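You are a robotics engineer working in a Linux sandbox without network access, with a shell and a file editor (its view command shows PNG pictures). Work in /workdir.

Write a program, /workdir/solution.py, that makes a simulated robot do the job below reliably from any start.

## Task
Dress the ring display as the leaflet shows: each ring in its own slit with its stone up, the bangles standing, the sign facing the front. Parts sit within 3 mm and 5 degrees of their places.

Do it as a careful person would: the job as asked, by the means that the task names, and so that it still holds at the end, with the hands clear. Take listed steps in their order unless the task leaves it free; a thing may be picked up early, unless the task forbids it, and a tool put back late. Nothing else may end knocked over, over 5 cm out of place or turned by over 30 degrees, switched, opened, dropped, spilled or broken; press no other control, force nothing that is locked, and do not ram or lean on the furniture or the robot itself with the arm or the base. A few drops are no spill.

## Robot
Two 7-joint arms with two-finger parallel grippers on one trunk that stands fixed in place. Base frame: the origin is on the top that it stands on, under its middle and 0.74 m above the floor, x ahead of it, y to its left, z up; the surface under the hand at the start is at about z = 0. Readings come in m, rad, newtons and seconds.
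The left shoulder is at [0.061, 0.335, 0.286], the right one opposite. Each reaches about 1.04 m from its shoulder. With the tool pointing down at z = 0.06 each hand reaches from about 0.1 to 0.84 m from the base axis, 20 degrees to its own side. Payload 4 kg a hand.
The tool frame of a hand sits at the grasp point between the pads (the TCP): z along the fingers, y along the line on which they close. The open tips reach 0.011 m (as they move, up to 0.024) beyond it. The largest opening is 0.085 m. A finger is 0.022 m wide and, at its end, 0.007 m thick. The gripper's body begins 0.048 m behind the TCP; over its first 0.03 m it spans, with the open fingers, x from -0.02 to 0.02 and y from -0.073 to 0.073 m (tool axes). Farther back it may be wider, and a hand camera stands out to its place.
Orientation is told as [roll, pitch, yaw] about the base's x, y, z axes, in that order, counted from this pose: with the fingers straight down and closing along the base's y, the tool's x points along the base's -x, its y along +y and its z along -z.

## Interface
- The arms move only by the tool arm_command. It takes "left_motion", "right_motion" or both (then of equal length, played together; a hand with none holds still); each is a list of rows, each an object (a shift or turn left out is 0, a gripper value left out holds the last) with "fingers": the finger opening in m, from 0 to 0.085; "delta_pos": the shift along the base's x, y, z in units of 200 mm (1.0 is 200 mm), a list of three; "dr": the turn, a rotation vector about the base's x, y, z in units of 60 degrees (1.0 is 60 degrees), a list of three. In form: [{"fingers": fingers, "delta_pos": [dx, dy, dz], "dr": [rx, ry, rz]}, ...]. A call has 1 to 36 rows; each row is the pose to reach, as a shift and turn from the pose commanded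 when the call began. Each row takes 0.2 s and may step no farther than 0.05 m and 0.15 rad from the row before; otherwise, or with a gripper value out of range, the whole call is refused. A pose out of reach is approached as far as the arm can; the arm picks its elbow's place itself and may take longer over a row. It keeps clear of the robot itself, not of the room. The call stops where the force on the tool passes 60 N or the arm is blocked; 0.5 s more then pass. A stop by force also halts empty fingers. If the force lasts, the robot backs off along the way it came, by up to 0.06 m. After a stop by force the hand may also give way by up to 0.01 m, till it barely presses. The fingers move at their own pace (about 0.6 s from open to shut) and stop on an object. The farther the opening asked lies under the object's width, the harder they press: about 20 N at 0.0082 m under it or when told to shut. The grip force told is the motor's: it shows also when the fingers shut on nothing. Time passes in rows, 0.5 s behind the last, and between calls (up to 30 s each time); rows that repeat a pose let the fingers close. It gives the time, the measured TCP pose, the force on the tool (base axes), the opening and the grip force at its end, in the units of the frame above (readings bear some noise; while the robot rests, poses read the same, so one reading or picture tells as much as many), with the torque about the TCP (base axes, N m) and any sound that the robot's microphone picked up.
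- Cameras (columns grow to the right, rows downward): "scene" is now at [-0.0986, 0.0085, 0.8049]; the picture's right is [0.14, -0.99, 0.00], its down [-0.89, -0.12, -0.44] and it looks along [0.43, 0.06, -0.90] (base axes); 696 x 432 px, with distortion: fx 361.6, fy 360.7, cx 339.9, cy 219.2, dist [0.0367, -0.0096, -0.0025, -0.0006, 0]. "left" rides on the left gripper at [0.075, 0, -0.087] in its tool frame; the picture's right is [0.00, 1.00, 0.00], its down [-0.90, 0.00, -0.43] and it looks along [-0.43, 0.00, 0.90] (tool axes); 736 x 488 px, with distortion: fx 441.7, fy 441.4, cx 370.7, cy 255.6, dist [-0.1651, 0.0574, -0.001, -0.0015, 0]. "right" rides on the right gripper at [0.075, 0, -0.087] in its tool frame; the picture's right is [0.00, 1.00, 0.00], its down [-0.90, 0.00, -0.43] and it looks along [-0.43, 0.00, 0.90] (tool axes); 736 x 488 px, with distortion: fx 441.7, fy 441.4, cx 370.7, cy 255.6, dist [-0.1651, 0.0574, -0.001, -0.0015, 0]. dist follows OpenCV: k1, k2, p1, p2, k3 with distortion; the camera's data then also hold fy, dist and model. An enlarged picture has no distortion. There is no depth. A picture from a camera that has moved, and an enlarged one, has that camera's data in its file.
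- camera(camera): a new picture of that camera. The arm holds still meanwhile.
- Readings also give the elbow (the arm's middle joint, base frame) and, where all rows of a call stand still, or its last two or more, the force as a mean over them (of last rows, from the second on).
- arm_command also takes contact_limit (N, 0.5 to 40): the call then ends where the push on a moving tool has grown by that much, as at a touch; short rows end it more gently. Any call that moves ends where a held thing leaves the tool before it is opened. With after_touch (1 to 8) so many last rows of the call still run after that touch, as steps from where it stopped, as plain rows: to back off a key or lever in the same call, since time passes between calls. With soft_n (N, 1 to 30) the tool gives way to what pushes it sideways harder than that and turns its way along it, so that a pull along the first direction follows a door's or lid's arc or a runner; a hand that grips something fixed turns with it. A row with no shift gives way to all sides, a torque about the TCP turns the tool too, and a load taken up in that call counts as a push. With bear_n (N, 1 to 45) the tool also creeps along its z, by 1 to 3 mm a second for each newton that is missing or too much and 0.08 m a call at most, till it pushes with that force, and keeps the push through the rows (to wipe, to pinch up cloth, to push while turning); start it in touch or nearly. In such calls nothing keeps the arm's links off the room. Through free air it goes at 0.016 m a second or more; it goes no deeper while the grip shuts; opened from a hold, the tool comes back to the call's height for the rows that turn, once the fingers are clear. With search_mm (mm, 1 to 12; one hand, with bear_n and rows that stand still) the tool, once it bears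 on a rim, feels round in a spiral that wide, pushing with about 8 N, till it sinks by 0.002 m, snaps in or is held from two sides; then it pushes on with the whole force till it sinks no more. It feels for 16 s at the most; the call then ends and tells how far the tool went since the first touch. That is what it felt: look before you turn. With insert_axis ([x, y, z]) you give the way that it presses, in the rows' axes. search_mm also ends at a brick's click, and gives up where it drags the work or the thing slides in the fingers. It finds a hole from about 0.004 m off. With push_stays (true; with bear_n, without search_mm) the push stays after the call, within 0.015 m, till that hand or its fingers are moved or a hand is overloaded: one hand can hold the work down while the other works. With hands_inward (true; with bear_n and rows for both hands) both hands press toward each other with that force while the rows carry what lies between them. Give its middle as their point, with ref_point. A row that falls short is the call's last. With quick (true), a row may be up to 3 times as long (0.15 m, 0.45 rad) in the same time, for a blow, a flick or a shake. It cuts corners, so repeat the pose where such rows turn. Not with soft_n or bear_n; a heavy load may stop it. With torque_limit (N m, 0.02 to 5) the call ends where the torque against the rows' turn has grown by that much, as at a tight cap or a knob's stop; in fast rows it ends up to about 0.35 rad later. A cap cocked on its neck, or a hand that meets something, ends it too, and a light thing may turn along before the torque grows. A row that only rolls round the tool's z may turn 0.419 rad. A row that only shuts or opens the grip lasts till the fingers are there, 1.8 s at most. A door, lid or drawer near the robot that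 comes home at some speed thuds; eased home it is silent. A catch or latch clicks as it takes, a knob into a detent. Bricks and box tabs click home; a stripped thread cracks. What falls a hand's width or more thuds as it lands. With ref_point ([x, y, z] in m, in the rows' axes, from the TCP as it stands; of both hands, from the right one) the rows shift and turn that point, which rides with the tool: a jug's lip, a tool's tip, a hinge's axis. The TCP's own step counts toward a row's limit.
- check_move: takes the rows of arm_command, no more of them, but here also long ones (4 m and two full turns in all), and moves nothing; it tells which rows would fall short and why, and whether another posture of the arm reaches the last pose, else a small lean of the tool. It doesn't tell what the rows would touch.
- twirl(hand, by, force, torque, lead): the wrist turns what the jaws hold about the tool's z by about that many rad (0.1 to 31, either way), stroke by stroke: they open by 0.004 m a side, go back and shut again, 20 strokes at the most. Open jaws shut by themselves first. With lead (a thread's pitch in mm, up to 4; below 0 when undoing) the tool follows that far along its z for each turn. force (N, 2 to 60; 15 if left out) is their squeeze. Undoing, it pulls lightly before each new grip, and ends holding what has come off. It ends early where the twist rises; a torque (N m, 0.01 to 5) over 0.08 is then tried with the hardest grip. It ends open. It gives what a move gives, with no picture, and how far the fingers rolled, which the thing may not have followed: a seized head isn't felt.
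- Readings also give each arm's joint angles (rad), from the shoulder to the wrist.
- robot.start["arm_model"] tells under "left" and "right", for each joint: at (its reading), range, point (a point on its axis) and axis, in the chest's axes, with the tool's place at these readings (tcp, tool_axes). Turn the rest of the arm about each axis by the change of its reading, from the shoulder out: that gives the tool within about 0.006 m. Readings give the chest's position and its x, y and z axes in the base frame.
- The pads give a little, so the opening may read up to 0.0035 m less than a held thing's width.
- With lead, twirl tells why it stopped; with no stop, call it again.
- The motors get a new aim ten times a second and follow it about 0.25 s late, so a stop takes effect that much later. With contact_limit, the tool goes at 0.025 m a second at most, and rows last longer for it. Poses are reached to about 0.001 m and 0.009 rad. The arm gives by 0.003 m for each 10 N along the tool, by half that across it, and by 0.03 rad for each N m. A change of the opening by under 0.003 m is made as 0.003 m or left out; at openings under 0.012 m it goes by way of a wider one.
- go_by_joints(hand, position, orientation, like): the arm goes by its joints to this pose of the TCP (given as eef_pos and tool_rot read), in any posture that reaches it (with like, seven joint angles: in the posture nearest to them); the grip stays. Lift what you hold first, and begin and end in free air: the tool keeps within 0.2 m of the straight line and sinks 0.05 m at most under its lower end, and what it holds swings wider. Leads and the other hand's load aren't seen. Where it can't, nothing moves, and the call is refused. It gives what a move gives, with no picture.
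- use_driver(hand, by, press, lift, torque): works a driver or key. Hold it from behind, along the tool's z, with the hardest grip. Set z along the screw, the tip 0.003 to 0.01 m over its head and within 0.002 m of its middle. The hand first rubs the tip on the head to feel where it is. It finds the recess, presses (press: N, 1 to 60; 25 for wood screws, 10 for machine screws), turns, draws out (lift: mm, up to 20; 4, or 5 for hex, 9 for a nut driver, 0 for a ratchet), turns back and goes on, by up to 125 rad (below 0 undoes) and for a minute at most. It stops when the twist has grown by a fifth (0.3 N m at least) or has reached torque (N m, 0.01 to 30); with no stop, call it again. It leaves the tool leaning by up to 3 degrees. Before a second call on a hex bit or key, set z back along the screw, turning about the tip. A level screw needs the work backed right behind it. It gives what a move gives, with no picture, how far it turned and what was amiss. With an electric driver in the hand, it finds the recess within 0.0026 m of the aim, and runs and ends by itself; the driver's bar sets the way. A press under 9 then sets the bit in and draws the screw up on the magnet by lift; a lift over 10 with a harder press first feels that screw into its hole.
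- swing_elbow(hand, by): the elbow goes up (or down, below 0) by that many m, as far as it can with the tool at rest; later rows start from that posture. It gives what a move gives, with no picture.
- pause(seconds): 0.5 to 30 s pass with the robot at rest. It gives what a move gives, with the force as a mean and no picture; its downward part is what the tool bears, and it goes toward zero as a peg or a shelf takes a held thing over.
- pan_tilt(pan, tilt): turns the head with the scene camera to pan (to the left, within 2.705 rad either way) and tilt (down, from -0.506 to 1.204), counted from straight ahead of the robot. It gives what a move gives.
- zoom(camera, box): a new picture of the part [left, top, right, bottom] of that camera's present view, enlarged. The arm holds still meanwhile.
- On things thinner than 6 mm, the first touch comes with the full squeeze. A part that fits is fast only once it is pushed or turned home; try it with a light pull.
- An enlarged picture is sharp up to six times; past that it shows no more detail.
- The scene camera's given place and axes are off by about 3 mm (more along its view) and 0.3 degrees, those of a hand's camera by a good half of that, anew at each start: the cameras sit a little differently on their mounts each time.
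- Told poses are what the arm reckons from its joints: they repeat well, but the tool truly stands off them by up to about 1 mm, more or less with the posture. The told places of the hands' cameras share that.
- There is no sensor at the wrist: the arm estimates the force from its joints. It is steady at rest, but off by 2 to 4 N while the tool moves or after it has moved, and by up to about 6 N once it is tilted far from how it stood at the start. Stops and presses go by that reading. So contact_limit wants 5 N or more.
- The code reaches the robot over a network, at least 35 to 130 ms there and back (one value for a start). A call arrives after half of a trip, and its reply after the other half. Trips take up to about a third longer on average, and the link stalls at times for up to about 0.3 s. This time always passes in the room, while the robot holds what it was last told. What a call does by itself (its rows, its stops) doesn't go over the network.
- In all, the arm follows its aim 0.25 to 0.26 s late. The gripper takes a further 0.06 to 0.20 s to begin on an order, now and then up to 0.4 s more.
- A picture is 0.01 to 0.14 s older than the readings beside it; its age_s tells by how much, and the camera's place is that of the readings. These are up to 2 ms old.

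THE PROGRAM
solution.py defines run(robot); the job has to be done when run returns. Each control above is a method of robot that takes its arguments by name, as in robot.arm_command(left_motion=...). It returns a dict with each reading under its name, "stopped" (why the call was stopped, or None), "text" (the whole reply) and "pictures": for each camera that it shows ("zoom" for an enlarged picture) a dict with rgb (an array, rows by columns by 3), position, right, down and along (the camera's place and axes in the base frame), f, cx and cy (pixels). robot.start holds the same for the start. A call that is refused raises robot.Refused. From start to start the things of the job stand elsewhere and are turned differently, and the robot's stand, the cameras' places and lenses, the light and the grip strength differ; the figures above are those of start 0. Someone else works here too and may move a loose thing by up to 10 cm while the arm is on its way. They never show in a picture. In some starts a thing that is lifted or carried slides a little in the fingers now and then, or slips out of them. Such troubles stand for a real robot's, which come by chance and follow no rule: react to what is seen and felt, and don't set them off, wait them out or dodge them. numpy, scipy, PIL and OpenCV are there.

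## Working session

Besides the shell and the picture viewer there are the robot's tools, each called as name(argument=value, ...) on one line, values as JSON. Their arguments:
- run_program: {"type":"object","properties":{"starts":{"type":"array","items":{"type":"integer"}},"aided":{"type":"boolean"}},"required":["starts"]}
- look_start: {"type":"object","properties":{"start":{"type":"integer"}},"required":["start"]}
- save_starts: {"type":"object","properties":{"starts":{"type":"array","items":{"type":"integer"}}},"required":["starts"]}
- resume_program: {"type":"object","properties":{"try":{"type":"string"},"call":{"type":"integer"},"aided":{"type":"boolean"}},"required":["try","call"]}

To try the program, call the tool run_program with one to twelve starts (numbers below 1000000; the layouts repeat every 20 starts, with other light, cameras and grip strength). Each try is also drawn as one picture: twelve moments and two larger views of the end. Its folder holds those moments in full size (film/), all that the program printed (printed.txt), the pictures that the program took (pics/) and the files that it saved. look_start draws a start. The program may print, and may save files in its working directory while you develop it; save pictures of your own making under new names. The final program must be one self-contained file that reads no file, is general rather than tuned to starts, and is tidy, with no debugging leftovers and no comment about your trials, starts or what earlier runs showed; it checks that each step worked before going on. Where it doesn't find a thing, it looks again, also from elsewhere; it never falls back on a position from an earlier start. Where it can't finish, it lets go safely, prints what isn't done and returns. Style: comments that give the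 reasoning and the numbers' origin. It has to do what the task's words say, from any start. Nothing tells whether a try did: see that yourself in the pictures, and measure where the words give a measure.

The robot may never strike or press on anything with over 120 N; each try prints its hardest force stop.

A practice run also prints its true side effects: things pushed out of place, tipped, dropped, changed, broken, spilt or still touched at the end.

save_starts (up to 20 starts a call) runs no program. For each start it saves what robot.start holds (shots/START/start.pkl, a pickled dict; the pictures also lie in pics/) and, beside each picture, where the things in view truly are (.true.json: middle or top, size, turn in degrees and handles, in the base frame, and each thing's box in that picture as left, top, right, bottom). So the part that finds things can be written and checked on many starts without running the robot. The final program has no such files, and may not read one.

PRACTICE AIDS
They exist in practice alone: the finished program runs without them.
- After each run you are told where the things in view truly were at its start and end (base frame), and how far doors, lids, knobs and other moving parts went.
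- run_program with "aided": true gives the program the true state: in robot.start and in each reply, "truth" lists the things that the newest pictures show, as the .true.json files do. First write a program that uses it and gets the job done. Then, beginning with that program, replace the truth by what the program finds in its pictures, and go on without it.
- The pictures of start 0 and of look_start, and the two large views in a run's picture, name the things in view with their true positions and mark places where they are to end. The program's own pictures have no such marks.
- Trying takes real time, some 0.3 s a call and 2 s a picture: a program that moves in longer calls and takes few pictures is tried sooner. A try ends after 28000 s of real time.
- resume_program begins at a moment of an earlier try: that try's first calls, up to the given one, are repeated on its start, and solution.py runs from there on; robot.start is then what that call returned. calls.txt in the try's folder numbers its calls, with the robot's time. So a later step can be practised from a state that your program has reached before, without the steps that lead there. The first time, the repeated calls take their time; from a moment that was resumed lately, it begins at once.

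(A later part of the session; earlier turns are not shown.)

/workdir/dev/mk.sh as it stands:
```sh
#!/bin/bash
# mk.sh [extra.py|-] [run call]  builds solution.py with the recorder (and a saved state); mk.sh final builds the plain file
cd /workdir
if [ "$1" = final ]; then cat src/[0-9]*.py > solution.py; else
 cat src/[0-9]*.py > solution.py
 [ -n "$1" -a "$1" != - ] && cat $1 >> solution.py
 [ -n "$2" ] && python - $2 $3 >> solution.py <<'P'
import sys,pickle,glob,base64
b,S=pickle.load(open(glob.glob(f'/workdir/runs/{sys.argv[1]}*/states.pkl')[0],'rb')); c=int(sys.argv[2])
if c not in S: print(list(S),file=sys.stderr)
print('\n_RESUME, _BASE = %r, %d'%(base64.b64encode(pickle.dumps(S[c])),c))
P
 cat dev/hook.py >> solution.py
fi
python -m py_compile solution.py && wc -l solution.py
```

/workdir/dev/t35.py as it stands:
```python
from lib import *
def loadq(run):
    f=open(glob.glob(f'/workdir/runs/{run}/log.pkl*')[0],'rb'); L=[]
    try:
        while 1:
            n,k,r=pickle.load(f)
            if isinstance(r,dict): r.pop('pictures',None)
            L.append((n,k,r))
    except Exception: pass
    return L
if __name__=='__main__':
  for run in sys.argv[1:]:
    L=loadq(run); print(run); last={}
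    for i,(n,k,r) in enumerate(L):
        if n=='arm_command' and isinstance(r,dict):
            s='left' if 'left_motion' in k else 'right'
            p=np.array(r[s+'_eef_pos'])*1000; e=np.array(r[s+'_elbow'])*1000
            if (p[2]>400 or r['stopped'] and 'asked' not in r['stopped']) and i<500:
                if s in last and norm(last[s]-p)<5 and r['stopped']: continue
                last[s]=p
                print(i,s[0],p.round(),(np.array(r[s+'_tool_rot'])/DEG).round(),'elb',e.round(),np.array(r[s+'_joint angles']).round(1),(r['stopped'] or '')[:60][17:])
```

```bash
cd /workdir; cat src/70_table.py src/80_planner.py
```

```text
# ---------------------------------------------------------------- what is on the table

WORK_AREA = (40, -640, 560, 580)
# The table top, the arms' pedestals and the head's mast.
FIXED = [box((-200, 900), 900, (-50, 0)), box((-70, 35), 40, (0, 900))] + [
    box(*halves, (0, 345)) + (60, y, 0) for y in (-330, 330) for halves in ((53, 27), (40, 40), (27, 53))]


class Table:
    def __init__(self, robot):
        self.robot = robot
        self.stand = Thing("stand", STAND)
        self.leaflet, self.basket = Thing("leaflet", LEAFLET), Thing("basket", BASKET)
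        self.parts = leaflet_steps(self.stand)
        self.background = None      # the scene camera's first view, less the parts

    def things(self, without=None):
        return [thing for thing in [self.stand, self.leaflet, self.basket] + self.parts
                if thing.pose is not None and thing is not without]

    def near(self, point, without=None):
        """The things that can hide some of a part at this point."""
        return [thing for thing in self.things(without) if norm(thing.pose[:3, 3] - point) < thing.shape.radius + 90]

    def obstacles(self, without=None):
        if self.stand.pose is None:
            # Before the first look: nothing stands over 120 high but the leaflet at the back.
            room = placed_boxes(np.eye(4), np.array([box((0, 900), 900, (0, 120)), box((400, 900), 450, (0, 270))]))
        else:
            # The table stands in a corner, with walls to the left and behind.
            room = placed_boxes(self.stand.pose, np.array([box(900, (640, 900), 900), box((430, 900), 900, 900)]))
        return np.vstack([placed_boxes(np.eye(4), np.array(FIXED)), room]
                         + [thing.solids() for thing in self.things(without)])

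    def clutter(self, without):
        """The obstacles that stand above the felt."""
        solids = self.obstacles(without)
        return solids[solids[:, 0, 2] > DECK_TOP + FELT]

    def zoom(self, wide, points):
        pixels = wide.project(points) - BORDER
        size = np.array(wide.usable.shape[::-1]) - 2 * BORDER
        corner_box = [*np.clip(pixels.min(0), 0, size - 20), *np.clip(pixels.max(0), 20, size)]
        return View.of(self.robot.zoom(camera="scene", box=[int(edge) for edge in corner_box])["pictures"]["zoom"])

    def overview(self):
        """The scene camera's wide view, an overhead one made of its enlargements, and the stand's fit to that."""
        xs, ys = np.linspace(*WORK_AREA[::2], 3), np.linspace(*WORK_AREA[1::2], 5)
        for pan in (0., 0.3, -0.3):
            self.robot.pan_tilt(pan=pan, tilt=1.2)
            wide = View.of(self.robot.camera(camera="scene")["pictures"]["scene"])
            tiles = [self.zoom(wide, corners(box((x0 - 12, x1 + 12), (y0 - 12, y1 + 12), (20, 20))))
                     for x0, x1 in zip(xs, xs[1:]) for y0, y1 in zip(ys, ys[1:])]
            view = overhead(tiles, WORK_AREA, 20, 0.7)
            guesses = sweep(DECK, view, pose(DECK_TOP * Z, np.arange(-45, 46, 5)[:, None] * DEG * Z), 8)[:3]
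            guesses += [self.stand.pose] * (self.stand.pose is not None)
            known = [part for part in self.parts if part.pose is not None]
            if guesses and (found := fit(STAND, [view], guesses, 5, DEG, known)).quality > 0.45:
                return wide, view, found
        raise Trouble("the deck is not to be seen")

    def survey(self):
        """Look over the table with the scene camera: check what is known, find what is not."""
        wide, view, found = self.overview()
        if self.stand.pose is None:
            # The camera judges distance worst, but the stand is known to lie flat on the table.
            self.stand.pose = pose(view.at_height(view.project(found.pose[None, :3, 3])[0], np.array(DECK_TOP)),
                                   rotvec(found.pose) * Z)
        correction = self.stand.pose @ inv(found.pose)
        if self.leaflet.pose is None:
            behind = self.zoom(wide, apply(self.stand.pose, corners(box((150, 360), 330, (-20, 260)))))
            behind.camera, wide.camera = correction @ behind.camera, correction @ wide.camera
            self.find_neighbours(behind, wide)
        view.camera = correction @ view.camera
        view = overhead([view], WORK_AREA, 20, 0.7)
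        view.white = self.deck_colour(view)
        for part in self.parts:
            # A host is mostly hidden by what sits in it, but is vouched for by that too.
            if part.pose is not None and not any(other.done and other.place.host is part for other in self.parts):
                self.confirm(part, view)
        self.search(view, self.background)
        if self.background is None:
            self.background = unexplained(view, [part for part in self.parts if part.pose is not None])

    def confirm(self, part, view):
        """A part that seems to have moved needs a closer look; one that is gone, a search."""
        evidence, found = self.weigh(part, view, part.pose, turn=5 * DEG)
        moved = norm(apply(found.pose - part.pose, part.shape.tinted), axis=1).mean()
        if found.coverage > 0.25 and (evidence == -np.inf or moved > 2.5):
            part.lose()

    def find_neighbours(self, behind, wide):
        """The leaflet leans back by 30 degrees behind the board; the basket is to its right."""
        def spread(xs, ys, z):
            return self.stand.pose @ np.array([pose((x, y, z - DECK_TOP), turn * DEG * Z)
                                               for x in xs for y in ys for turn in (-6, 0, 6)])

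        guesses = spread(range(170, 261, 30), range(-150, 151, 30), 2) @ pose(turn=29 * DEG * Y)
        self.leaflet.pose = fit(LEAFLET, [behind], guesses, (20, 20, 2), (0.01, 0.02, 0.07)).pose
        guesses = spread(range(95, 216, 30), range(-560, -469, 30), 0)
        self.basket.pose = fit(BASKET, [wide], guesses, (20, 20, 2), (0.005, 0.005, 0.07)).pose

    def without_neighbours(self, view):
        """The view less the leaflet and the basket, whose pictures and folds could pass for anything."""
        rest = view.keeping(...)
        rest.blank(apply(self.leaflet.pose, corners(box(0, 212, (-2, 303)))))
        rest.blank(apply(self.basket.pose, corners(box(136, 111, (0, 90)))))
        return rest.keeping(rest.shows(rest.edgels[0]))

    def deck_colour(self, view):
        """The median colour of the deck's rim, which no part covers."""
        pixels = view.project(apply(self.stand.pose, rim(box(69, 116, 0), 5)[:, :3]))
        return np.median(lookup(view.rgb, pixels[view.shows(pixels)]), axis=0)

    def weigh(self, part, view, guess, shift=0.8, turn=2 * DEG, tries=12, strict=True):
        """Fit a part near a guess, and tell how much speaks for its being there."""
        found = fit(part.shape, [view], guess, shift, turn, self.near(guess[:3, 3], part), tries)
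        if strict and not part.plausible(found, view):
            return -np.inf, found
        # It is likelier where it was last, unless a hand's camera has missed it there.
        doubt = 0.15 * sum(norm(found.pose[:3, 3] - at) < 12 for at in part.missed)
        doubt -= 0.13 * (part.last is not None and apart(part.last, found.pose)[0] < 6)
        return found.score * found.evenness + TINT * part.match(view, found.pose) - doubt, found

    def vacant(self, part, at):
        """Whether a part at this pose would be clear of the other parts, slots aside."""
        others = [other for other in self.parts if other.pose is not None and other is not part]
        hosts = [other for other in others if other.shape is part.place.host.shape
                 and norm(at[:2, 3] - other.pose[:2, 3]) < other.shape.radius]
        solids = [other.solids() for other in others if other not in hosts]
        return not solids or clearance(placed_boxes(at[None], part.shape.solids), np.vstack(solids), 1)[0] > -2

    def ready(self, part):
        """Whether the part's place is there and free."""
        host = part.place.host
        return (host is self.stand or host.done) and self.vacant(part, part.place.pose)

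    def seats(self, part):
        """The free places, in the holders and on the deck, that are made for such a part."""
        places = [Place(self.stand, pose(home), part.kind.sunk, part.place.drop) for home in part.kind.homes]
        places += [other.place for other in self.parts
                   if other.sort == part.sort and other.place.host.pose is not None]
        return [place for place in places if self.vacant(part, place.pose)]

    def search(self, view, background=None):
        """Look for the lost parts in an overhead view: upright in the slots first, then anywhere."""
        def take_best(tries, least):
            evidence, found = max(tries, key=lambda one: one[0], default=(-np.inf, None))
            if evidence > least:
                part.pose = found.pose

        def in_seats():
            return [guess for seat in self.seats(part) for guess in part.seated(seat.pose)]

        for part in self.parts:
            if part.pose is None and part.kind.homes:
                take_best([self.weigh(part, view, guess, turn=5 * DEG) for guess in in_seats()
                           if guess[2, 2] > 0.99 and part.match(view, guess) > 0.4], 0.2)
        fresh = self.without_neighbours(view if background is None else view.keeping(~steady(view, background)))
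        for part in self.parts:
            if part.pose is None:
                rest = unexplained(fresh, [thing for thing in [self.stand] + self.parts if thing.pose is not None])
                hints = sweep(part.shape, rest, part.kind.stances, part.kind.blur, part.colour)[:12]
                rough = [self.weigh(part, rest, self.rested(part, hint, view.eye), (3, 3, 1.5), 6 * DEG, strict=False)
                         for hint in hints]
                # A closer try at the first hint and at the best two of the rough fits.
                rough = rough[:1] + sorted(rough[1:], key=lambda one: -one[0])[:2]
                tries = [self.weigh(part, rest, self.rested(part, found.pose, view.eye), (3, 3, 1.5), 8 * DEG, 60)
                         for _, found in rough]
                tries += [self.weigh(part, view if part.match(view, guess) > 0.4 else rest, guess, turn=5 * DEG)
                          for guess in in_seats()]
                take_best([one for one in tries if self.vacant(part, one[1].pose)], 0.15)

    def ground(self, point, without):
        """The height of whatever is under a point."""
        drop = point[2]
        for thing in self.near(point, without):
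            enter, leave = ray_spans(apply(inv(thing.pose), point[None]), -thing.pose[None, 2, :3], thing.shape.solids)
            drop = enter[(leave > enter) & (leave > 0)].min(initial=drop)
        return point[2] - drop

    def lying(self, part, at):
        """The pose nearest to `at` in which the part would lie at rest on the ground."""
        rests = (part.kind.rests[:, None] @ part.kind.turns).reshape(-1, 4, 4)
        ups = rests[:, 2, :3] @ at[:3, :3].T
        rest = ups[:, 2].argmax()
        height = self.ground(at[:3, 3] + 3 * Z, part) + rests[rest, 2, 3]
        return nudged(at, (height - at[2, 3]) * Z, swing(ups[rest], Z))

    def suited(self, part, grip):
        """The grip for the part as it lies now: a flat one stands square on the ground."""
        if not grip.flat:
            return grip
        sole = part.pose @ grip.tool @ grip.sole
        if angle_between(sole[:3, 2], -Z) > 40 * DEG:
            return replace(grip, cost=np.inf)
        fingers = apply(sole, np.outer((1, -1), (0, grip.width / 2 + 4, 0)))
        height = max(part.pose[2, 3] - 9, *[self.ground(finger + 4 * Z, part) + 0.5 for finger in fingers])
        sole = nudged(sole, (height - sole[2, 3]) * Z, swing(sole[:3, 2], -Z))
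        cost = grip.cost if height < part.pose[2, 3] + 1 else np.inf
        return replace(grip, tool=inv(part.pose) @ sole @ inv(grip.sole), cost=cost)

    def rested(self, part, guess, eye):
        """The guess moved along the line of sight until the part rests on something."""
        way = unit(guess[:3, 3] - eye)
        poses = nudged(guess, np.arange(25, -60, -1)[:, None] * way)
        free = clearance(placed_boxes(poses, part.shape.solids), self.obstacles(part), 1) > -1.5
        return poses[free.argmax()] if free.any() else guess


# ---------------------------------------------------------------- choosing grips

DETOUR = 14     # the cost of having to take a part twice; a plain grip and put cost about 3


@dataclass
class Plan:
    """How an arm takes a part and where it brings it: to a place, or to the other hand's grip."""
    arm: Arm
    grip: Grip
    goal: np.ndarray        # the part's pose there
    cost: float
    place: Place = None
    next_grip: Grip = None


def hand_room(tools, gap, obstacles):
    """The room round a hand at these poses. It is taken 2 mm back, since it may well end
    near the ground, but not near a wall."""
    return clearance(placed_boxes(tools @ pose(-2 * Z), hand_boxes(gap)), obstacles, 5)


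def opening(tool, width, obstacles):
    """As wide an opening round a part as its neighbours allow."""
    gaps = [min(width + 2 * spare, OPEN) for spare in (6, 5, 4, 3, 2)]
    rooms = [hand_room(tool[None], gap, obstacles)[0] for gap in gaps]
    return next(gap for gap, room in zip(gaps, rooms) if room > min(2.5, rooms[-1] - 0.4))


class Planner:
    def __init__(self, table, arms):
        self.table, self.arms = table, arms

    def rate(self, part, poses, grips, steepest=45 * DEG):
        """The cost of each arm's holding the part at each pose by each grip; inf where it cannot."""
        tools = (poses[:, None] @ np.array([grip.tool for grip in grips])).reshape(-1, 4, 4)
        widths = np.tile([grip.width for grip in grips], len(poses))
        lean = angle_between(tools[:, :3, 2], -Z)
        costs = np.full((len(self.arms), len(tools)), np.inf)
        upright = lean < steepest
        if upright.any():
            costs[:, upright] = [arm.effort(tools[upright]) + (lean[upright] / (15 * DEG)) ** 2 for arm in self.arms]
        obstacles, possible = self.table.obstacles(part), np.isfinite(costs).any(0)
        for width in set(widths[possible]):
            which = possible & (widths == width)
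            room = hand_room(tools[which], width + 4, obstacles)
            costs[:, which] += np.where(room > 1 - part.daring, 1.5 * (5 - room), np.inf)
        return costs.reshape(len(self.arms), len(poses), len(grips))

    def plan(self, part):
        """The best way on for a part: to its place, else to the other hand, else to a refuge, else None."""
        holding = [arm.load is part for arm in self.arms]
        if any(holding):
            arm = self.arms[holding.index(True)]
            grips, taking = [Grip(inv(arm.hold), arm.gap)], np.where(holding, 0, np.inf)[:, None]
        else:
            grips = [self.table.suited(part, grip) for grip in part.kind.grips]
            # An arm that is at work goes on, unless the other does clearly better.
            taking = (self.rate(part, part.pose[None], grips)[:, 0] + [grip.cost for grip in grips]
                      + [[2 * arm.parked] for arm in self.arms])
            best = np.argsort(taking.min(0))[:min(np.isfinite(taking).any(0).sum(), 80)]
            grips, taking = [grips[index] for index in best], taking[:, best]
        if not grips:
            return None
        plans = [self.direct(part, grips, taking, [part.place])] if self.table.ready(part) else []
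        if plans and plans[0] and plans[0].cost < DETOUR:
            return plans[0]
        if plans:
            plans.append(self.handover(part, grips, taking))
        plans.append(self.direct(part, grips, taking, self.refuges(part)))
        return min(filter(None, plans), key=lambda plan: plan.cost, default=None)

    def direct(self, part, grips, taking, places):
        if not places:
            return None
        turns = part.kind.turns
        goals = np.vstack([nudged(place.pose, place.drop * Z) @ turns for place in places])
        costs = self.rate(part, goals, grips) + taking[:, None]
        costs += np.repeat([place.cost for place in places], len(turns))[:, None]
        # A bangle keeps the side up that it came with, if that is easy.
        costs += np.minimum(angle_between(goals[:, :3, 2], Z) / (4 * DEG), 3)[:, None]
        if np.isinf(costs).all():
            return None
        arm, goal, grip = np.unravel_index(costs.argmin(), costs.shape)
        return Plan(self.arms[arm], grips[grip], goals[goal], costs.min(), places[goal // len(turns)])

    def handover(self, part, grips, taking):
        seconds = [grip for grip in part.kind.grips if not grip.flat and grip.cost < 8]
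        goals = nudged(part.place.pose, part.place.drop * Z) @ part.kind.turns
        putting = self.rate(part, goals, seconds).min(1) + [grip.cost for grip in seconds]
        ways = [np.array([grip.tool[:3, 2] for grip in some]) for some in (grips, seconds)]
        # The hands meet in a V of about a right angle.
        spread = (angle_between(ways[0][:, None], ways[1]) - np.pi / 2) / (30 * DEG)
        costs = taking[:, :, None] + putting[::-1, None] + np.where(abs(spread) < 1, 2 * spread ** 2, np.inf)
        for rank in np.argsort(costs, axis=None)[:min(np.isfinite(costs).sum(), 300)]:
            giver, first, second = np.unravel_index(rank, costs.shape)
            meeting = self.meeting(part, giver, grips[first], seconds[second])
            if meeting is not None:
                return Plan(self.arms[giver], grips[first], meeting, costs.flat[rank] + DETOUR, None, seconds[second])
        return None

    def meeting(self, part, giver, first, second):
        """A pose in the air at which one hand can take the part from the other, or None.
        The hands form a V, each leaning toward its own side."""
        ways = first.tool[:3, 2], second.tool[:3, 2]
        hands = [placed_boxes(grip.tool, hand_boxes(grip.width + 9)) for grip in (first, second)]
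        if clearance(hands[0][None], hands[1], 5)[0] < 2.5:
            return None
        up, left = -unit(ways[0] + ways[1]), unit(ways[1] - ways[0]) * np.sign(self.arms[giver].shoulder[1])
        level = np.eye(4)
        level[:3, :3] = [np.cross(left, up), left, up]
        poses = np.array([pose((x, y, z), turn * DEG * Z) @ level for x in (260, 310, 360) for y in (-70, 0, 70)
                          for z in (90, 120, 160, 200) for turn in (-25, 0, 25)])
        costs = self.rate(part, poses, [first, second], 65 * DEG)
        costs = costs[giver, :, 0] + costs[1 - giver, :, 1] + poses[:, 2, 3] / 40
        # Both hands need room to come and go.
        obstacles = self.table.obstacles(part)
        for grip in (first, second):
            costs[clearance(placed_boxes(poses @ grip.tool, hand_boxes(OPEN)), obstacles, 20) < 15] = np.inf
        return poses[costs.argmin()] if np.isfinite(costs).any() else None

    def open_spots(self, part):
        """The points on the felt that have most room round them."""
        spots = apply(self.table.stand.pose, grid(range(-50, 101, 25), range(-300, 301, 25), [FELT]))
        room = clearance(placed_boxes(pose(spots + 3 * Z), box(1, 1, 1)[None]), self.table.clutter(part), 110)
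        room -= 0.03 * norm(spots[:, :2] - HUB, axis=1)
        return spots[np.argsort(-room)[:3]]

    def refuges(self, part):
        """Where a part can wait: in a free slot of its holder, or lying in the open on the felt."""
        stand = self.table.stand
        slots = [replace(seat, cost=DETOUR) for seat in self.table.seats(part)
                 if seat.host is stand and part.kind.homes and seat is not part.place]
        spots = [inv(stand.pose) @ pose(spot) @ rest for spot in self.open_spots(part) for rest in part.kind.rests]
        return slots + [Place(stand, spot, cost=2 * DETOUR) for spot in spots
                        if self.table.vacant(part, stand.pose @ spot)]
```

```bash
cd /workdir; wc -c src/90_job.py; head -c 29000 src/90_job.py
```

```text
20547 src/90_job.py
# ---------------------------------------------------------------- the job

TALLEST = 85    # the top of the sign
TOUCH = 6       # N; the force reading wanders by up to 4 while the tool moves
PATIENCE = 12   # tries at one part before the others get their turn
ROUNDS = 2      # of such tries, before it is given up
# The slots leave about 0.6 mm a side, so a part that misses is tried again that much aside.
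ASIDE = ((0, 0), (0, 0), (0.6, 0), (-0.6, 0), (0, 0.7), (0, -0.7))


def worked(action, *arguments):
    """Try an action. A picture with nothing to make out in it may end in a ValueError."""
    try:
        action(*arguments)
    except (Trouble, ValueError) as trouble:
        print(f"Setback: {trouble}.")
        return False
    return True


class Job:
    def __init__(self, robot):
        self.table = Table(robot)
        self.arms = [Arm(robot, side) for side in ("left", "right")]
        self.planner = Planner(self.table, self.arms)
        self.fumbles = 0    # steps that have not rid the fingers of what they hold

    # ---- getting about

    def other(self, arm):
        return self.arms[arm is self.arms[0]]

    def obstacles(self, arm, without=None):
        other = self.other(arm)
        return np.vstack([self.table.obstacles(without or arm.load), placed_boxes(other.pose, hand_boxes(other.gap))])

    def travel(self, arm, *goals):
        """Go to the first of the goals to which there is a way."""
        if arm.parked:
            arm.go_by_joints(READY)
        for goal in goals:
            poses = arm.route(goal, self.obstacles(arm))
            if poses is not None:
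                return arm.journey(poses)
            arm.failed.append(goal)
        if arm.aim[2, 3] < 200:
            # Backing out gives the next try more room to start from.
            arm.go(arm.aim @ pose(-25 * Z), 10, 2 * TOUCH)
        raise Trouble(f"no way for the {arm.side} arm")

    def park(self, arm):
        if not arm.parked:
            ready = arm.station(READY)
            self.travel(arm, ready, nudged(ready, (-40, 0, 20)), nudged(ready, (0, ready[1, 3], 20)))
            arm.go_by_joints(PARKED)

    def calibrate(self, arm):
        """Before an arm's first work its camera is checked against its fingers and the deck."""
        self.park(self.other(arm))
        arm.fingers(OPEN)
        self.travel(arm, *[self.table.stand.pose @ pose((x, 0, z), turn * Z) @ DOWN
                           for turn in (np.pi, 0) for x, z in ((-10, 75), (30, 110))])
        for gap in (OPEN, 60, 40):
            arm.fingers(gap)
            picture = arm.picture()
            if arm.calibrate(picture):
                break
        view = arm.view(picture)
        if not self.anchor(arm, view, 5):
            arm.go(nudged(arm.aim, (10, 10, 10)))
            raise Trouble(f"the {arm.side} camera does not make out the deck")
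        arm.white = self.table.deck_colour(view)

    # ---- seeing

    def hiding(self, arm, part):
        """What may hide some of a part from an arm's camera."""
        other = self.other(arm)
        hand = [] if other.parked else [Thing("hand", Shape([BAND], finger_boxes(other.gap)), other.pose)]
        return self.table.near(part.pose[:3, 3], part) + hand

    def anchor(self, arm, view, slack=1.2):
        """Bring the view and the arm's readings into agreement with the stand, if enough of it shows."""
        stand = self.table.stand
        others = [part for part in self.table.parts if part.pose is not None and apart(part.pose, arm.pose)[0] < 250]
        found = fit(STAND, [view], stand.pose, slack, 0.25 * DEG, others, tries=int(10 * slack))
        if found.quality < 0.45 or found.coverage < 0.08:
            return False
        correction = stand.pose @ inv(found.pose)
        view.camera = correction @ view.camera
        arm.shift((correction @ arm.pose - arm.pose)[:3, 3])
        return True

    def look(self, arm):
        view = arm.look()
        self.anchor(arm, view)
        return view

    def see(self, arm, part, views, shift, turn, final=True):
        """Measure a part in an arm's views. If it is not there and the look is final, it is lost."""
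        def merit(found):
            return found.score + sum(TINT / 3 * part.match(view, found.pose) for view in views)

        others, kind = self.hiding(arm, part), part.kind
        fits = [fit(part.shape, views, part.pose, shift, turn, others, 60)]
        # A seat or the ground fixes a part better than a picture can, unless the picture speaks against that.
        seats = [seat.pose for seat in self.table.seats(part) if apart(seat.pose, part.pose)[0] < 7]
        if seats:
            rolled = [fit(part.shape, views, guess, kind.play[:3], np.array(kind.play[3:]) * DEG,
                          others, 12, seats[0][:3, :3]) for guess in part.seated(seats[0])]
            fits.append(max(rolled, key=merit))
        elif part not in self.held():
            lying = self.table.lying(part, fits[0].pose)
            distance, angle = apart(lying, fits[0].pose)
            if distance < 4 and angle < 15 * DEG:
                fits.append(fit(part.shape, views, lying, (2, 2, 0.4), np.array([0.7, 0.7, 4]) * DEG, others))
        found = fits[-1] if merit(fits[-1]) > merit(fits[0]) - 0.03 * len(views) else fits[0]
        if seats:
            # The hand's shadow shifts all colours, so the part need only look more like itself than like its fellows.
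            likes = {other: max(other.match(view, found.pose) for view in views)
                     for other in self.table.parts if other.shape is part.shape}
            mistaken = likes[part] < 0.5 * max(likes.values())
        else:
            mistaken = found.evenness < 0.3
        # Sunk in its recess, a host shows fewer clear edges.
        least = kind.least * (0.8 if seats and not kind.homes else 1)
        if mistaken or found.quality < least or found.coverage < 0.15:
            if final and part not in self.held():
                part.missed.append(part.pose[:3, 3])
                part.lose()
            raise Trouble(f"the {part.name} is not where it was")
        part.settle(found.pose)

    def see_host(self, arm, host, view):
        """A host has some play in its own place, and is pushed about by what goes into it."""
        if host is not self.table.stand:
            found = fit(host.shape, [view], host.pose, (0.6, 0.6, 0.02), np.array([0.02, 0.02, 0.7]) * DEG,
                        self.hiding(arm, host))
            if found.coverage > 0.1 and found.quality > 0.8 * host.kind.least:
                host.pose = found.pose
            elif found.coverage > 0.3:
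                host.lose()
                raise Trouble(f"the {host.name} is not where it was")

    def see_load(self, arm, view):
        """Measure how the part lies in the fingers. They fix it sideways, but it can slide and swing."""
        part, axes = arm.load, arm.pose[:3, :3]
        if part.kind is BANGLES and arm.gap < 10:
            return  # Edge on it shows too little; and being round, it finds its own way into the slot.
        pivot = apply(inv(arm.hold), (tip(arm.gap) - 3) * Z[None])[0]

        def near(guesses, slide, tilt, tries):
            return fit(part.shape, [view], guesses, (slide, 0.3, slide), np.array([part.kind.askew, tilt, 2]) * DEG,
                       (), tries, axes, pivot)

        close, wide = near(part.pose, 1, 2, 24), near(part.pose @ part.kind.twists, 5, 10, 120)
        # The grip is trusted unless the picture clearly speaks against it, and less with every fumble.
        found = wide if wide.score > close.score + 0.04 - 0.015 * self.fumbles else close
        if found.quality < part.kind.least:
            slid = [nudged(part.pose @ pose(pivot), axes @ (x, 0, 3), axes @ Y * tilt * DEG) @ pose(-pivot)
                    for x in np.array([-0.4, 0, 0.4]) * part.shape.radius for tilt in range(-60, 61, 20)]
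            found = max(found, near(slid, 5, 10, 126), key=lambda one: one.score)
        if found.quality < 0.8 * part.kind.least:
            raise Trouble(f"the {part.name} is not to be seen between the fingers")
        arm.hold, part.pose = inv(arm.pose) @ found.pose, found.pose

    def bring(self, arm, at):
        """Carry the load to a pose and measure it there. Returns the view."""
        tool = at @ inv(arm.hold)
        self.travel(arm, tool @ pose((0, 5, -10)))
        earlier = arm.look()
        arm.go(tool, 5, TOUCH)
        view = self.look(arm)
        # What has kept its place in the picture moves with the hand.
        self.see_load(arm, view.keeping(steady(view, earlier)))
        return view

    def survey(self):
        for arm in self.arms:
            self.park(arm)
        self.table.survey()

    def find(self, part):
        """Survey the table; if the part does not show, go over the table with a hand's camera."""
        self.survey()
        last = HUB if part.last is None else part.last[:2, 3]
        spots = sorted(grid((220, 400), range(-450, 451, 180), [0])[:, :2], key=lambda spot: norm(spot - last))
        for spot in [last] + spots:
            if part.pose is None:
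                self.search_from(*spot)
        if part.pose is None:
            part.tries += PATIENCE - 2
            raise Trouble(f"the {part.name} is not to be found")

    def hover(self, x, y, z):
        """Bring the hand that gets there best to a point, or near it, for a look. Returns its arm, or None."""
        shifts, yaws, _ = grid((0, 30, 60), np.arange(8) * np.pi / 4, [0]).T
        inward = unit(np.array([HUB[0] - x, HUB[1] - y, 0]))
        tools = pose((x, y, z) + np.outer(shifts, inward), np.outer(yaws, Z)) @ DOWN
        costs = np.array([arm.effort(tools) + 2 * arm.parked + shifts / 8 for arm in self.arms])
        costs[:, hand_room(tools, OPEN, self.table.obstacles()) < 5] = np.inf
        if np.isinf(costs).all():
            return None
        which, tool = np.unravel_index(costs.argmin(), costs.shape)
        arm = self.arms[which]
        self.park(self.other(arm))
        arm.fingers(OPEN)
        self.travel(arm, tools[tool])
        return arm

    def search_from(self, x, y):
        with suppress(Trouble):
            if arm := self.hover(x, y, 170):
                self.table.search(overhead([self.look(arm)], (x - 220, y - 220, x + 220, y + 220), 20, 0.7))

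    def inspect(self, part):
        """Measure a part from two sides, without taking it."""
        if arm := self.hover(*part.pose[:2, 3], TALLEST + 35):
            views = [self.look(arm)]
            self.travel(arm, *nudged(arm.aim, np.outer((35, -35), Y)))
            self.see(arm, part, views + [self.look(arm)], 3, 12 * DEG)

    # ---- handling

    def check_room(self, arm, part, tool, gap):
        room, reach = hand_room(tool[None], gap, self.obstacles(arm, part))[0], arm.posture(tool[None])[0]
        if room < 0.3 - part.daring or reach < -8:
            arm.failed.append(tool)
            raise Trouble(f"no room or no reach for the hand at the {part.name}")

    def approach(self, arm, part, grip):
        """Come up to the part in two steps, measuring it at each. Returns the tool's pose
        for the grip, or None if the part turns out to sit in its place."""
        gap = opening(part.pose @ grip.tool, grip.width, self.obstacles(arm, part))
        # How far the tool has to stand back for the fingertips to be clear of the part.
        outline = np.vstack([corners(solid) for solid in part.shape.solids])
        clear = min(tip(gap) - apply(inv(grip.tool), outline)[:, 2].min(), 25) + 5
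        # The first look is from above all that stands on the table, in case the part is not as
        # it seemed, and from one side, since a bangle or the sign shows only its edge from the grip.
        tool = part.pose @ grip.tool @ pose(-(clear + 20) * Z)
        tool = nudged(tool, max(TALLEST + tip(gap) + 15 - tool[2, 3], 0) * Z)
        looks = tool @ pose(np.outer((30, -30, 0), Y))
        self.travel(arm, *looks[np.argsort(arm.effort(looks) + (0, 0, 3))])
        arm.fingers(gap)
        views = [self.look(arm)]
        self.see(arm, part, views, 3, 7 * DEG)
        if not part.done:
            self.travel(arm, self.reach_for(arm, part, grip, gap) @ pose(-clear * Z))
            self.see(arm, part, views + [arm.look()], 1, 3 * DEG)
        return None if part.done else self.reach_for(arm, part, grip, gap)

    def reach_for(self, arm, part, grip, gap):
        """The tool's pose for a grip on the part as it was seen last, if that grip still suits."""
        grip = self.table.suited(part, grip)
        tool = part.pose @ grip.tool
        if apart(tool, arm.aim)[1] > 20 * DEG or np.isinf(grip.cost):
            raise Trouble(f"the {part.name} lies otherwise than it seemed to")
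        self.check_room(arm, part, tool, gap)
        return tool

    def give_up_grip(self, arm, tool, why):
        arm.failed.append(tool)
        arm.go(arm.aim @ pose(-25 * Z), 10)
        raise Trouble(why)

    def grasp(self, arm, part, grip, tool):
        gap = arm.gap
        # The fingertips swing forward as they shut.
        swing_out = tip(grip.width) - tip(gap)
        touched = arm.go(tool @ pose((swing_out + 2.5) * grip.flat * Z), 2, TOUCH)
        if touched and (inv(arm.pose) @ tool)[2, 3] > 1.5:
            self.give_up_grip(arm, tool, f"the fingers met something on their way to the {part.name}")
        if touched or grip.flat:
            arm.go(arm.aim @ pose(((inv(arm.aim) @ arm.pose)[2, 3] - swing_out - 0.5) * Z))
        else:
            arm.trim(tool, TOUCH)
            if apart(tool, arm.pose)[0] > 1.8 + 0.3 * part.tries:
                self.give_up_grip(arm, tool, f"the hand does not get to the {part.name}")
        arm.fingers(0)
        if not max(grip.width - 3.5, 0.8) < arm.gap < grip.width + 2:
            arm.fingers(gap)
            self.give_up_grip(arm, tool, f"the fingers did not shut on the {part.name} as they should")
        # The fingers centre the part and square it to themselves.
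        hold, meant = inv(arm.pose) @ part.pose, inv(tool) @ part.pose
        arm.hold = nudged(hold, (meant - hold)[1, 3] * Y, swing(hold[:3, :3] @ meant[1, :3], Y))
        arm.load, arm.shut_at, part.daring = part, arm.gap, 0

    def take(self, part, plan):
        """Take the part and lift it: slowly out of its slot, then above whatever may lie about."""
        arm = plan.arm
        self.park(self.other(arm))
        tool = self.approach(arm, part, plan.grip)
        if tool is not None:
            self.grasp(arm, part, plan.grip, tool)
            part.tries += 1
            lowest = apply(part.pose, corners(part.shape.bounds))[:, 2].min()
            arm.go(nudged(arm.aim, 14 * Z), 4)
            arm.go(nudged(arm.aim, max(30 - lowest, 8) * Z), 15)

    def release(self, arm):
        """Open by the least step first: while the part settles, the fingers keep it from toppling."""
        gap = opening(arm.pose, arm.gap + 1, self.obstacles(arm))
        arm.load = None
        arm.fingers(*[arm.gap + 3.4] * 5, max(gap, 13))
        arm.go(arm.aim @ pose(-30 * Z), 10)

    def sound(self, arm, at_rim):
        """Edge on, the camera cannot tell how far a sign or a bangle has slid down in the
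        fingers. A touch on the rim beside its slot can."""
        beside = at_rim @ pose((arm.gap + 2.5) * X)
        arm.go(nudged(beside, 18 * Z) @ inv(arm.hold), 4, TOUCH)
        if arm.go(nudged(beside, -4 * Z) @ inv(arm.hold), 1.5, TOUCH):
            arm.hold = inv(arm.pose) @ nudged(arm.load.pose, (beside - arm.load.pose)[2, 3] * Z)
        arm.go(nudged(beside, 18 * Z) @ inv(arm.hold), 5)

    def put(self, plan):
        """Bring the load into the place, let it go and see how it sits."""
        arm, part, place = plan.arm, plan.arm.load, plan.place
        turn = inv(nudged(place.pose, place.drop * Z)) @ plan.goal

        def above(height):
            return nudged(place.pose @ turn, (*ASIDE[self.fumbles], height))

        view = self.bring(arm, above(place.depth + 12))
        self.see_host(arm, place.host, view)
        distance, angle = apart(above(place.depth + 12), part.pose)
        if distance > 5 or angle > 7 * DEG:
            raise Trouble(f"the {part.name} has slid in the fingers")
        gap = arm.gap
        self.check_room(arm, part, above(place.drop) @ inv(arm.hold), gap + 4)
        if not arm.go(above(place.depth + 4) @ inv(arm.hold), 4, TOUCH):
            arm.go(above(place.drop or -3) @ inv(arm.hold), 1.5, TOUCH)
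        # Halfway in, a part is sure to be in its slot. A ring that slides changes the opening.
        slid = part.sort == "ring" and abs(arm.gap - gap) > 0.15
        if slid or part.pose[2, 3] > above(max(place.drop + place.depth, 5) / 2)[2, 3]:
            arm.go(above(place.depth + 12) @ inv(arm.hold), 5)
            if part.kind in (SIGNS, BANGLES):
                self.sound(arm, above(place.depth))
            raise Trouble(f"the {part.name} did not go in")
        self.release(arm)
        part.pose = nudged(part.pose, -place.drop * Z)
        view = self.look(arm)
        self.see_host(arm, place.host, view)
        self.see(arm, part, [view], 1.2, 3 * DEG, final=False)

    def hand_over(self, plan):
        giver, taker, part = plan.arm, self.other(plan.arm), plan.arm.load
        self.bring(giver, plan.goal)
        self.grasp(taker, part, plan.next_grip, self.approach(taker, part, plan.next_grip))
        self.release(giver)
        self.park(giver)

    def set_down(self, arm):
        """Lower the load, however it hangs, onto open felt until it touches, and let it go."""
        part = arm.load
        with suppress(Trouble):
            self.park(self.other(arm))
            self.travel(arm, *[nudged(arm.aim, spot + (part.shape.radius + 15) * Z - part.pose[:3, 3], turn * DEG * Z)
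                               for turn in (0, 40, -40) for spot in self.planner.open_spots(part)])
        with suppress(Trouble):
            arm.go(nudged(arm.aim, -part.pose[2, 3] * Z), 3, TOUCH)
        if arm.load:
            self.release(arm)
        part.lose()

    # ---- the whole

    def held(self):
        return [arm.load for arm in self.arms if arm.load]

    def next_part(self):
        """The part in hand, else the first of the leaflet's that can be got on with."""
        waiting = [part for part in self.table.parts if not part.done and part.tries < ROUNDS * PATIENCE
                   and (part.pose is None or self.table.ready(part))]
        return min(self.held() or waiting, key=lambda part: part.tries // PATIENCE, default=None)

    def step(self, part):
        """Do the next thing for a part, from whatever state it is in."""
        holders = [arm for arm in self.arms if arm.load is part]
        plan = None if part.pose is None else self.planner.plan(part)
        if holders and (not plan or self.fumbles >= len(ASIDE)):
            self.set_down(holders[0])
        elif holders:
            self.park(self.other(plan.arm))
            (self.put if plan.place else self.hand_over)(plan)
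        elif plan:
            self.take(part, plan)
        elif part.pose is None:
            self.find(part)
        else:
            self.inspect(part)
            part.daring = min(part.daring + 0.8, 3)
            raise Trouble(f"no room for the fingers at the {part.name}")

    def work(self):
        sign = latest = self.table.parts[-1]
        while part := self.next_part():
            was_held, latest = bool(self.held()), part
            if not worked(self.step, part):
                part.tries += 1
            self.fumbles = self.fumbles + 1 if was_held and self.held() else 0
        if latest is not sign:
            sign.done = False   # It may have crept meanwhile, so it gets another look.

    def insist(self, action, *arguments):
        """Try an action a few times over. Returns whether it worked."""
        return any(worked(action, *arguments) for _ in range(4))

    def run(self):
        if self.insist(self.survey) and all(self.insist(self.calibrate, arm) for arm in self.arms):
            # A survey with the hands clear tells whether everything has stayed where it was put.
            for _ in range(8):
                self.work()
                if self.insist(self.survey) and not self.next_part():
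                    break
        undone = [part.name for part in self.table.parts if not part.done]
        print(f"Not done: {', '.join(undone)}." if undone else "The display is dressed.")


def run(robot):
    Job(Controls(robot)).run()
```

```bash
cd /workdir; dev/mk.sh final; awk 'length>120' solution.py | wc -l; python -m pyflakes solution.py 2>&1 | head; grep -nE "open\(|pickle|truth|start [0-9]" solution.py | head; cp solution.py dev/final_a.py; cat dev/t49.py
```

```text
1987 solution.py
0
python3.13: No module named pyflakes
# last truth of every ring, and the troubles
from t35 import *
import glob,os,re
for d in sorted(glob.glob('/workdir/runs/%s*'%sys.argv[1])):
    run=os.path.basename(d); L=loadq(run); last={}
    for n,k,r in L:
        if isinstance(r,dict) and r.get('truth'):
            tr=r['truth']; tr=tr['things'] if isinstance(tr,dict) else tr
            for x in tr:
                if 'cocktail' in x['name'] or 'season' in x['name']: last[x['name'].replace('white ','').split()[0]]=x
    ev=open(d+'/events.txt').read()
    print(run,' '.join('%s%d%s'%(k[:3],x['tilt'],'' if abs(x['centre'][2]-(.064 if k=='new' else .0465))<.0011 else '!!') for k,x in sorted(last.items())),'takes',ev.count('grasp gap'))
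    print('    ','; '.join(m[0]+' '+m[1].replace('the ','') for m in re.findall(r'(\d+) +[\d.]+ (?:TROUBLE|REFUSED) (.*)',ev))[:900], 'TRACEBACK'*('Traceback' in ev))
```

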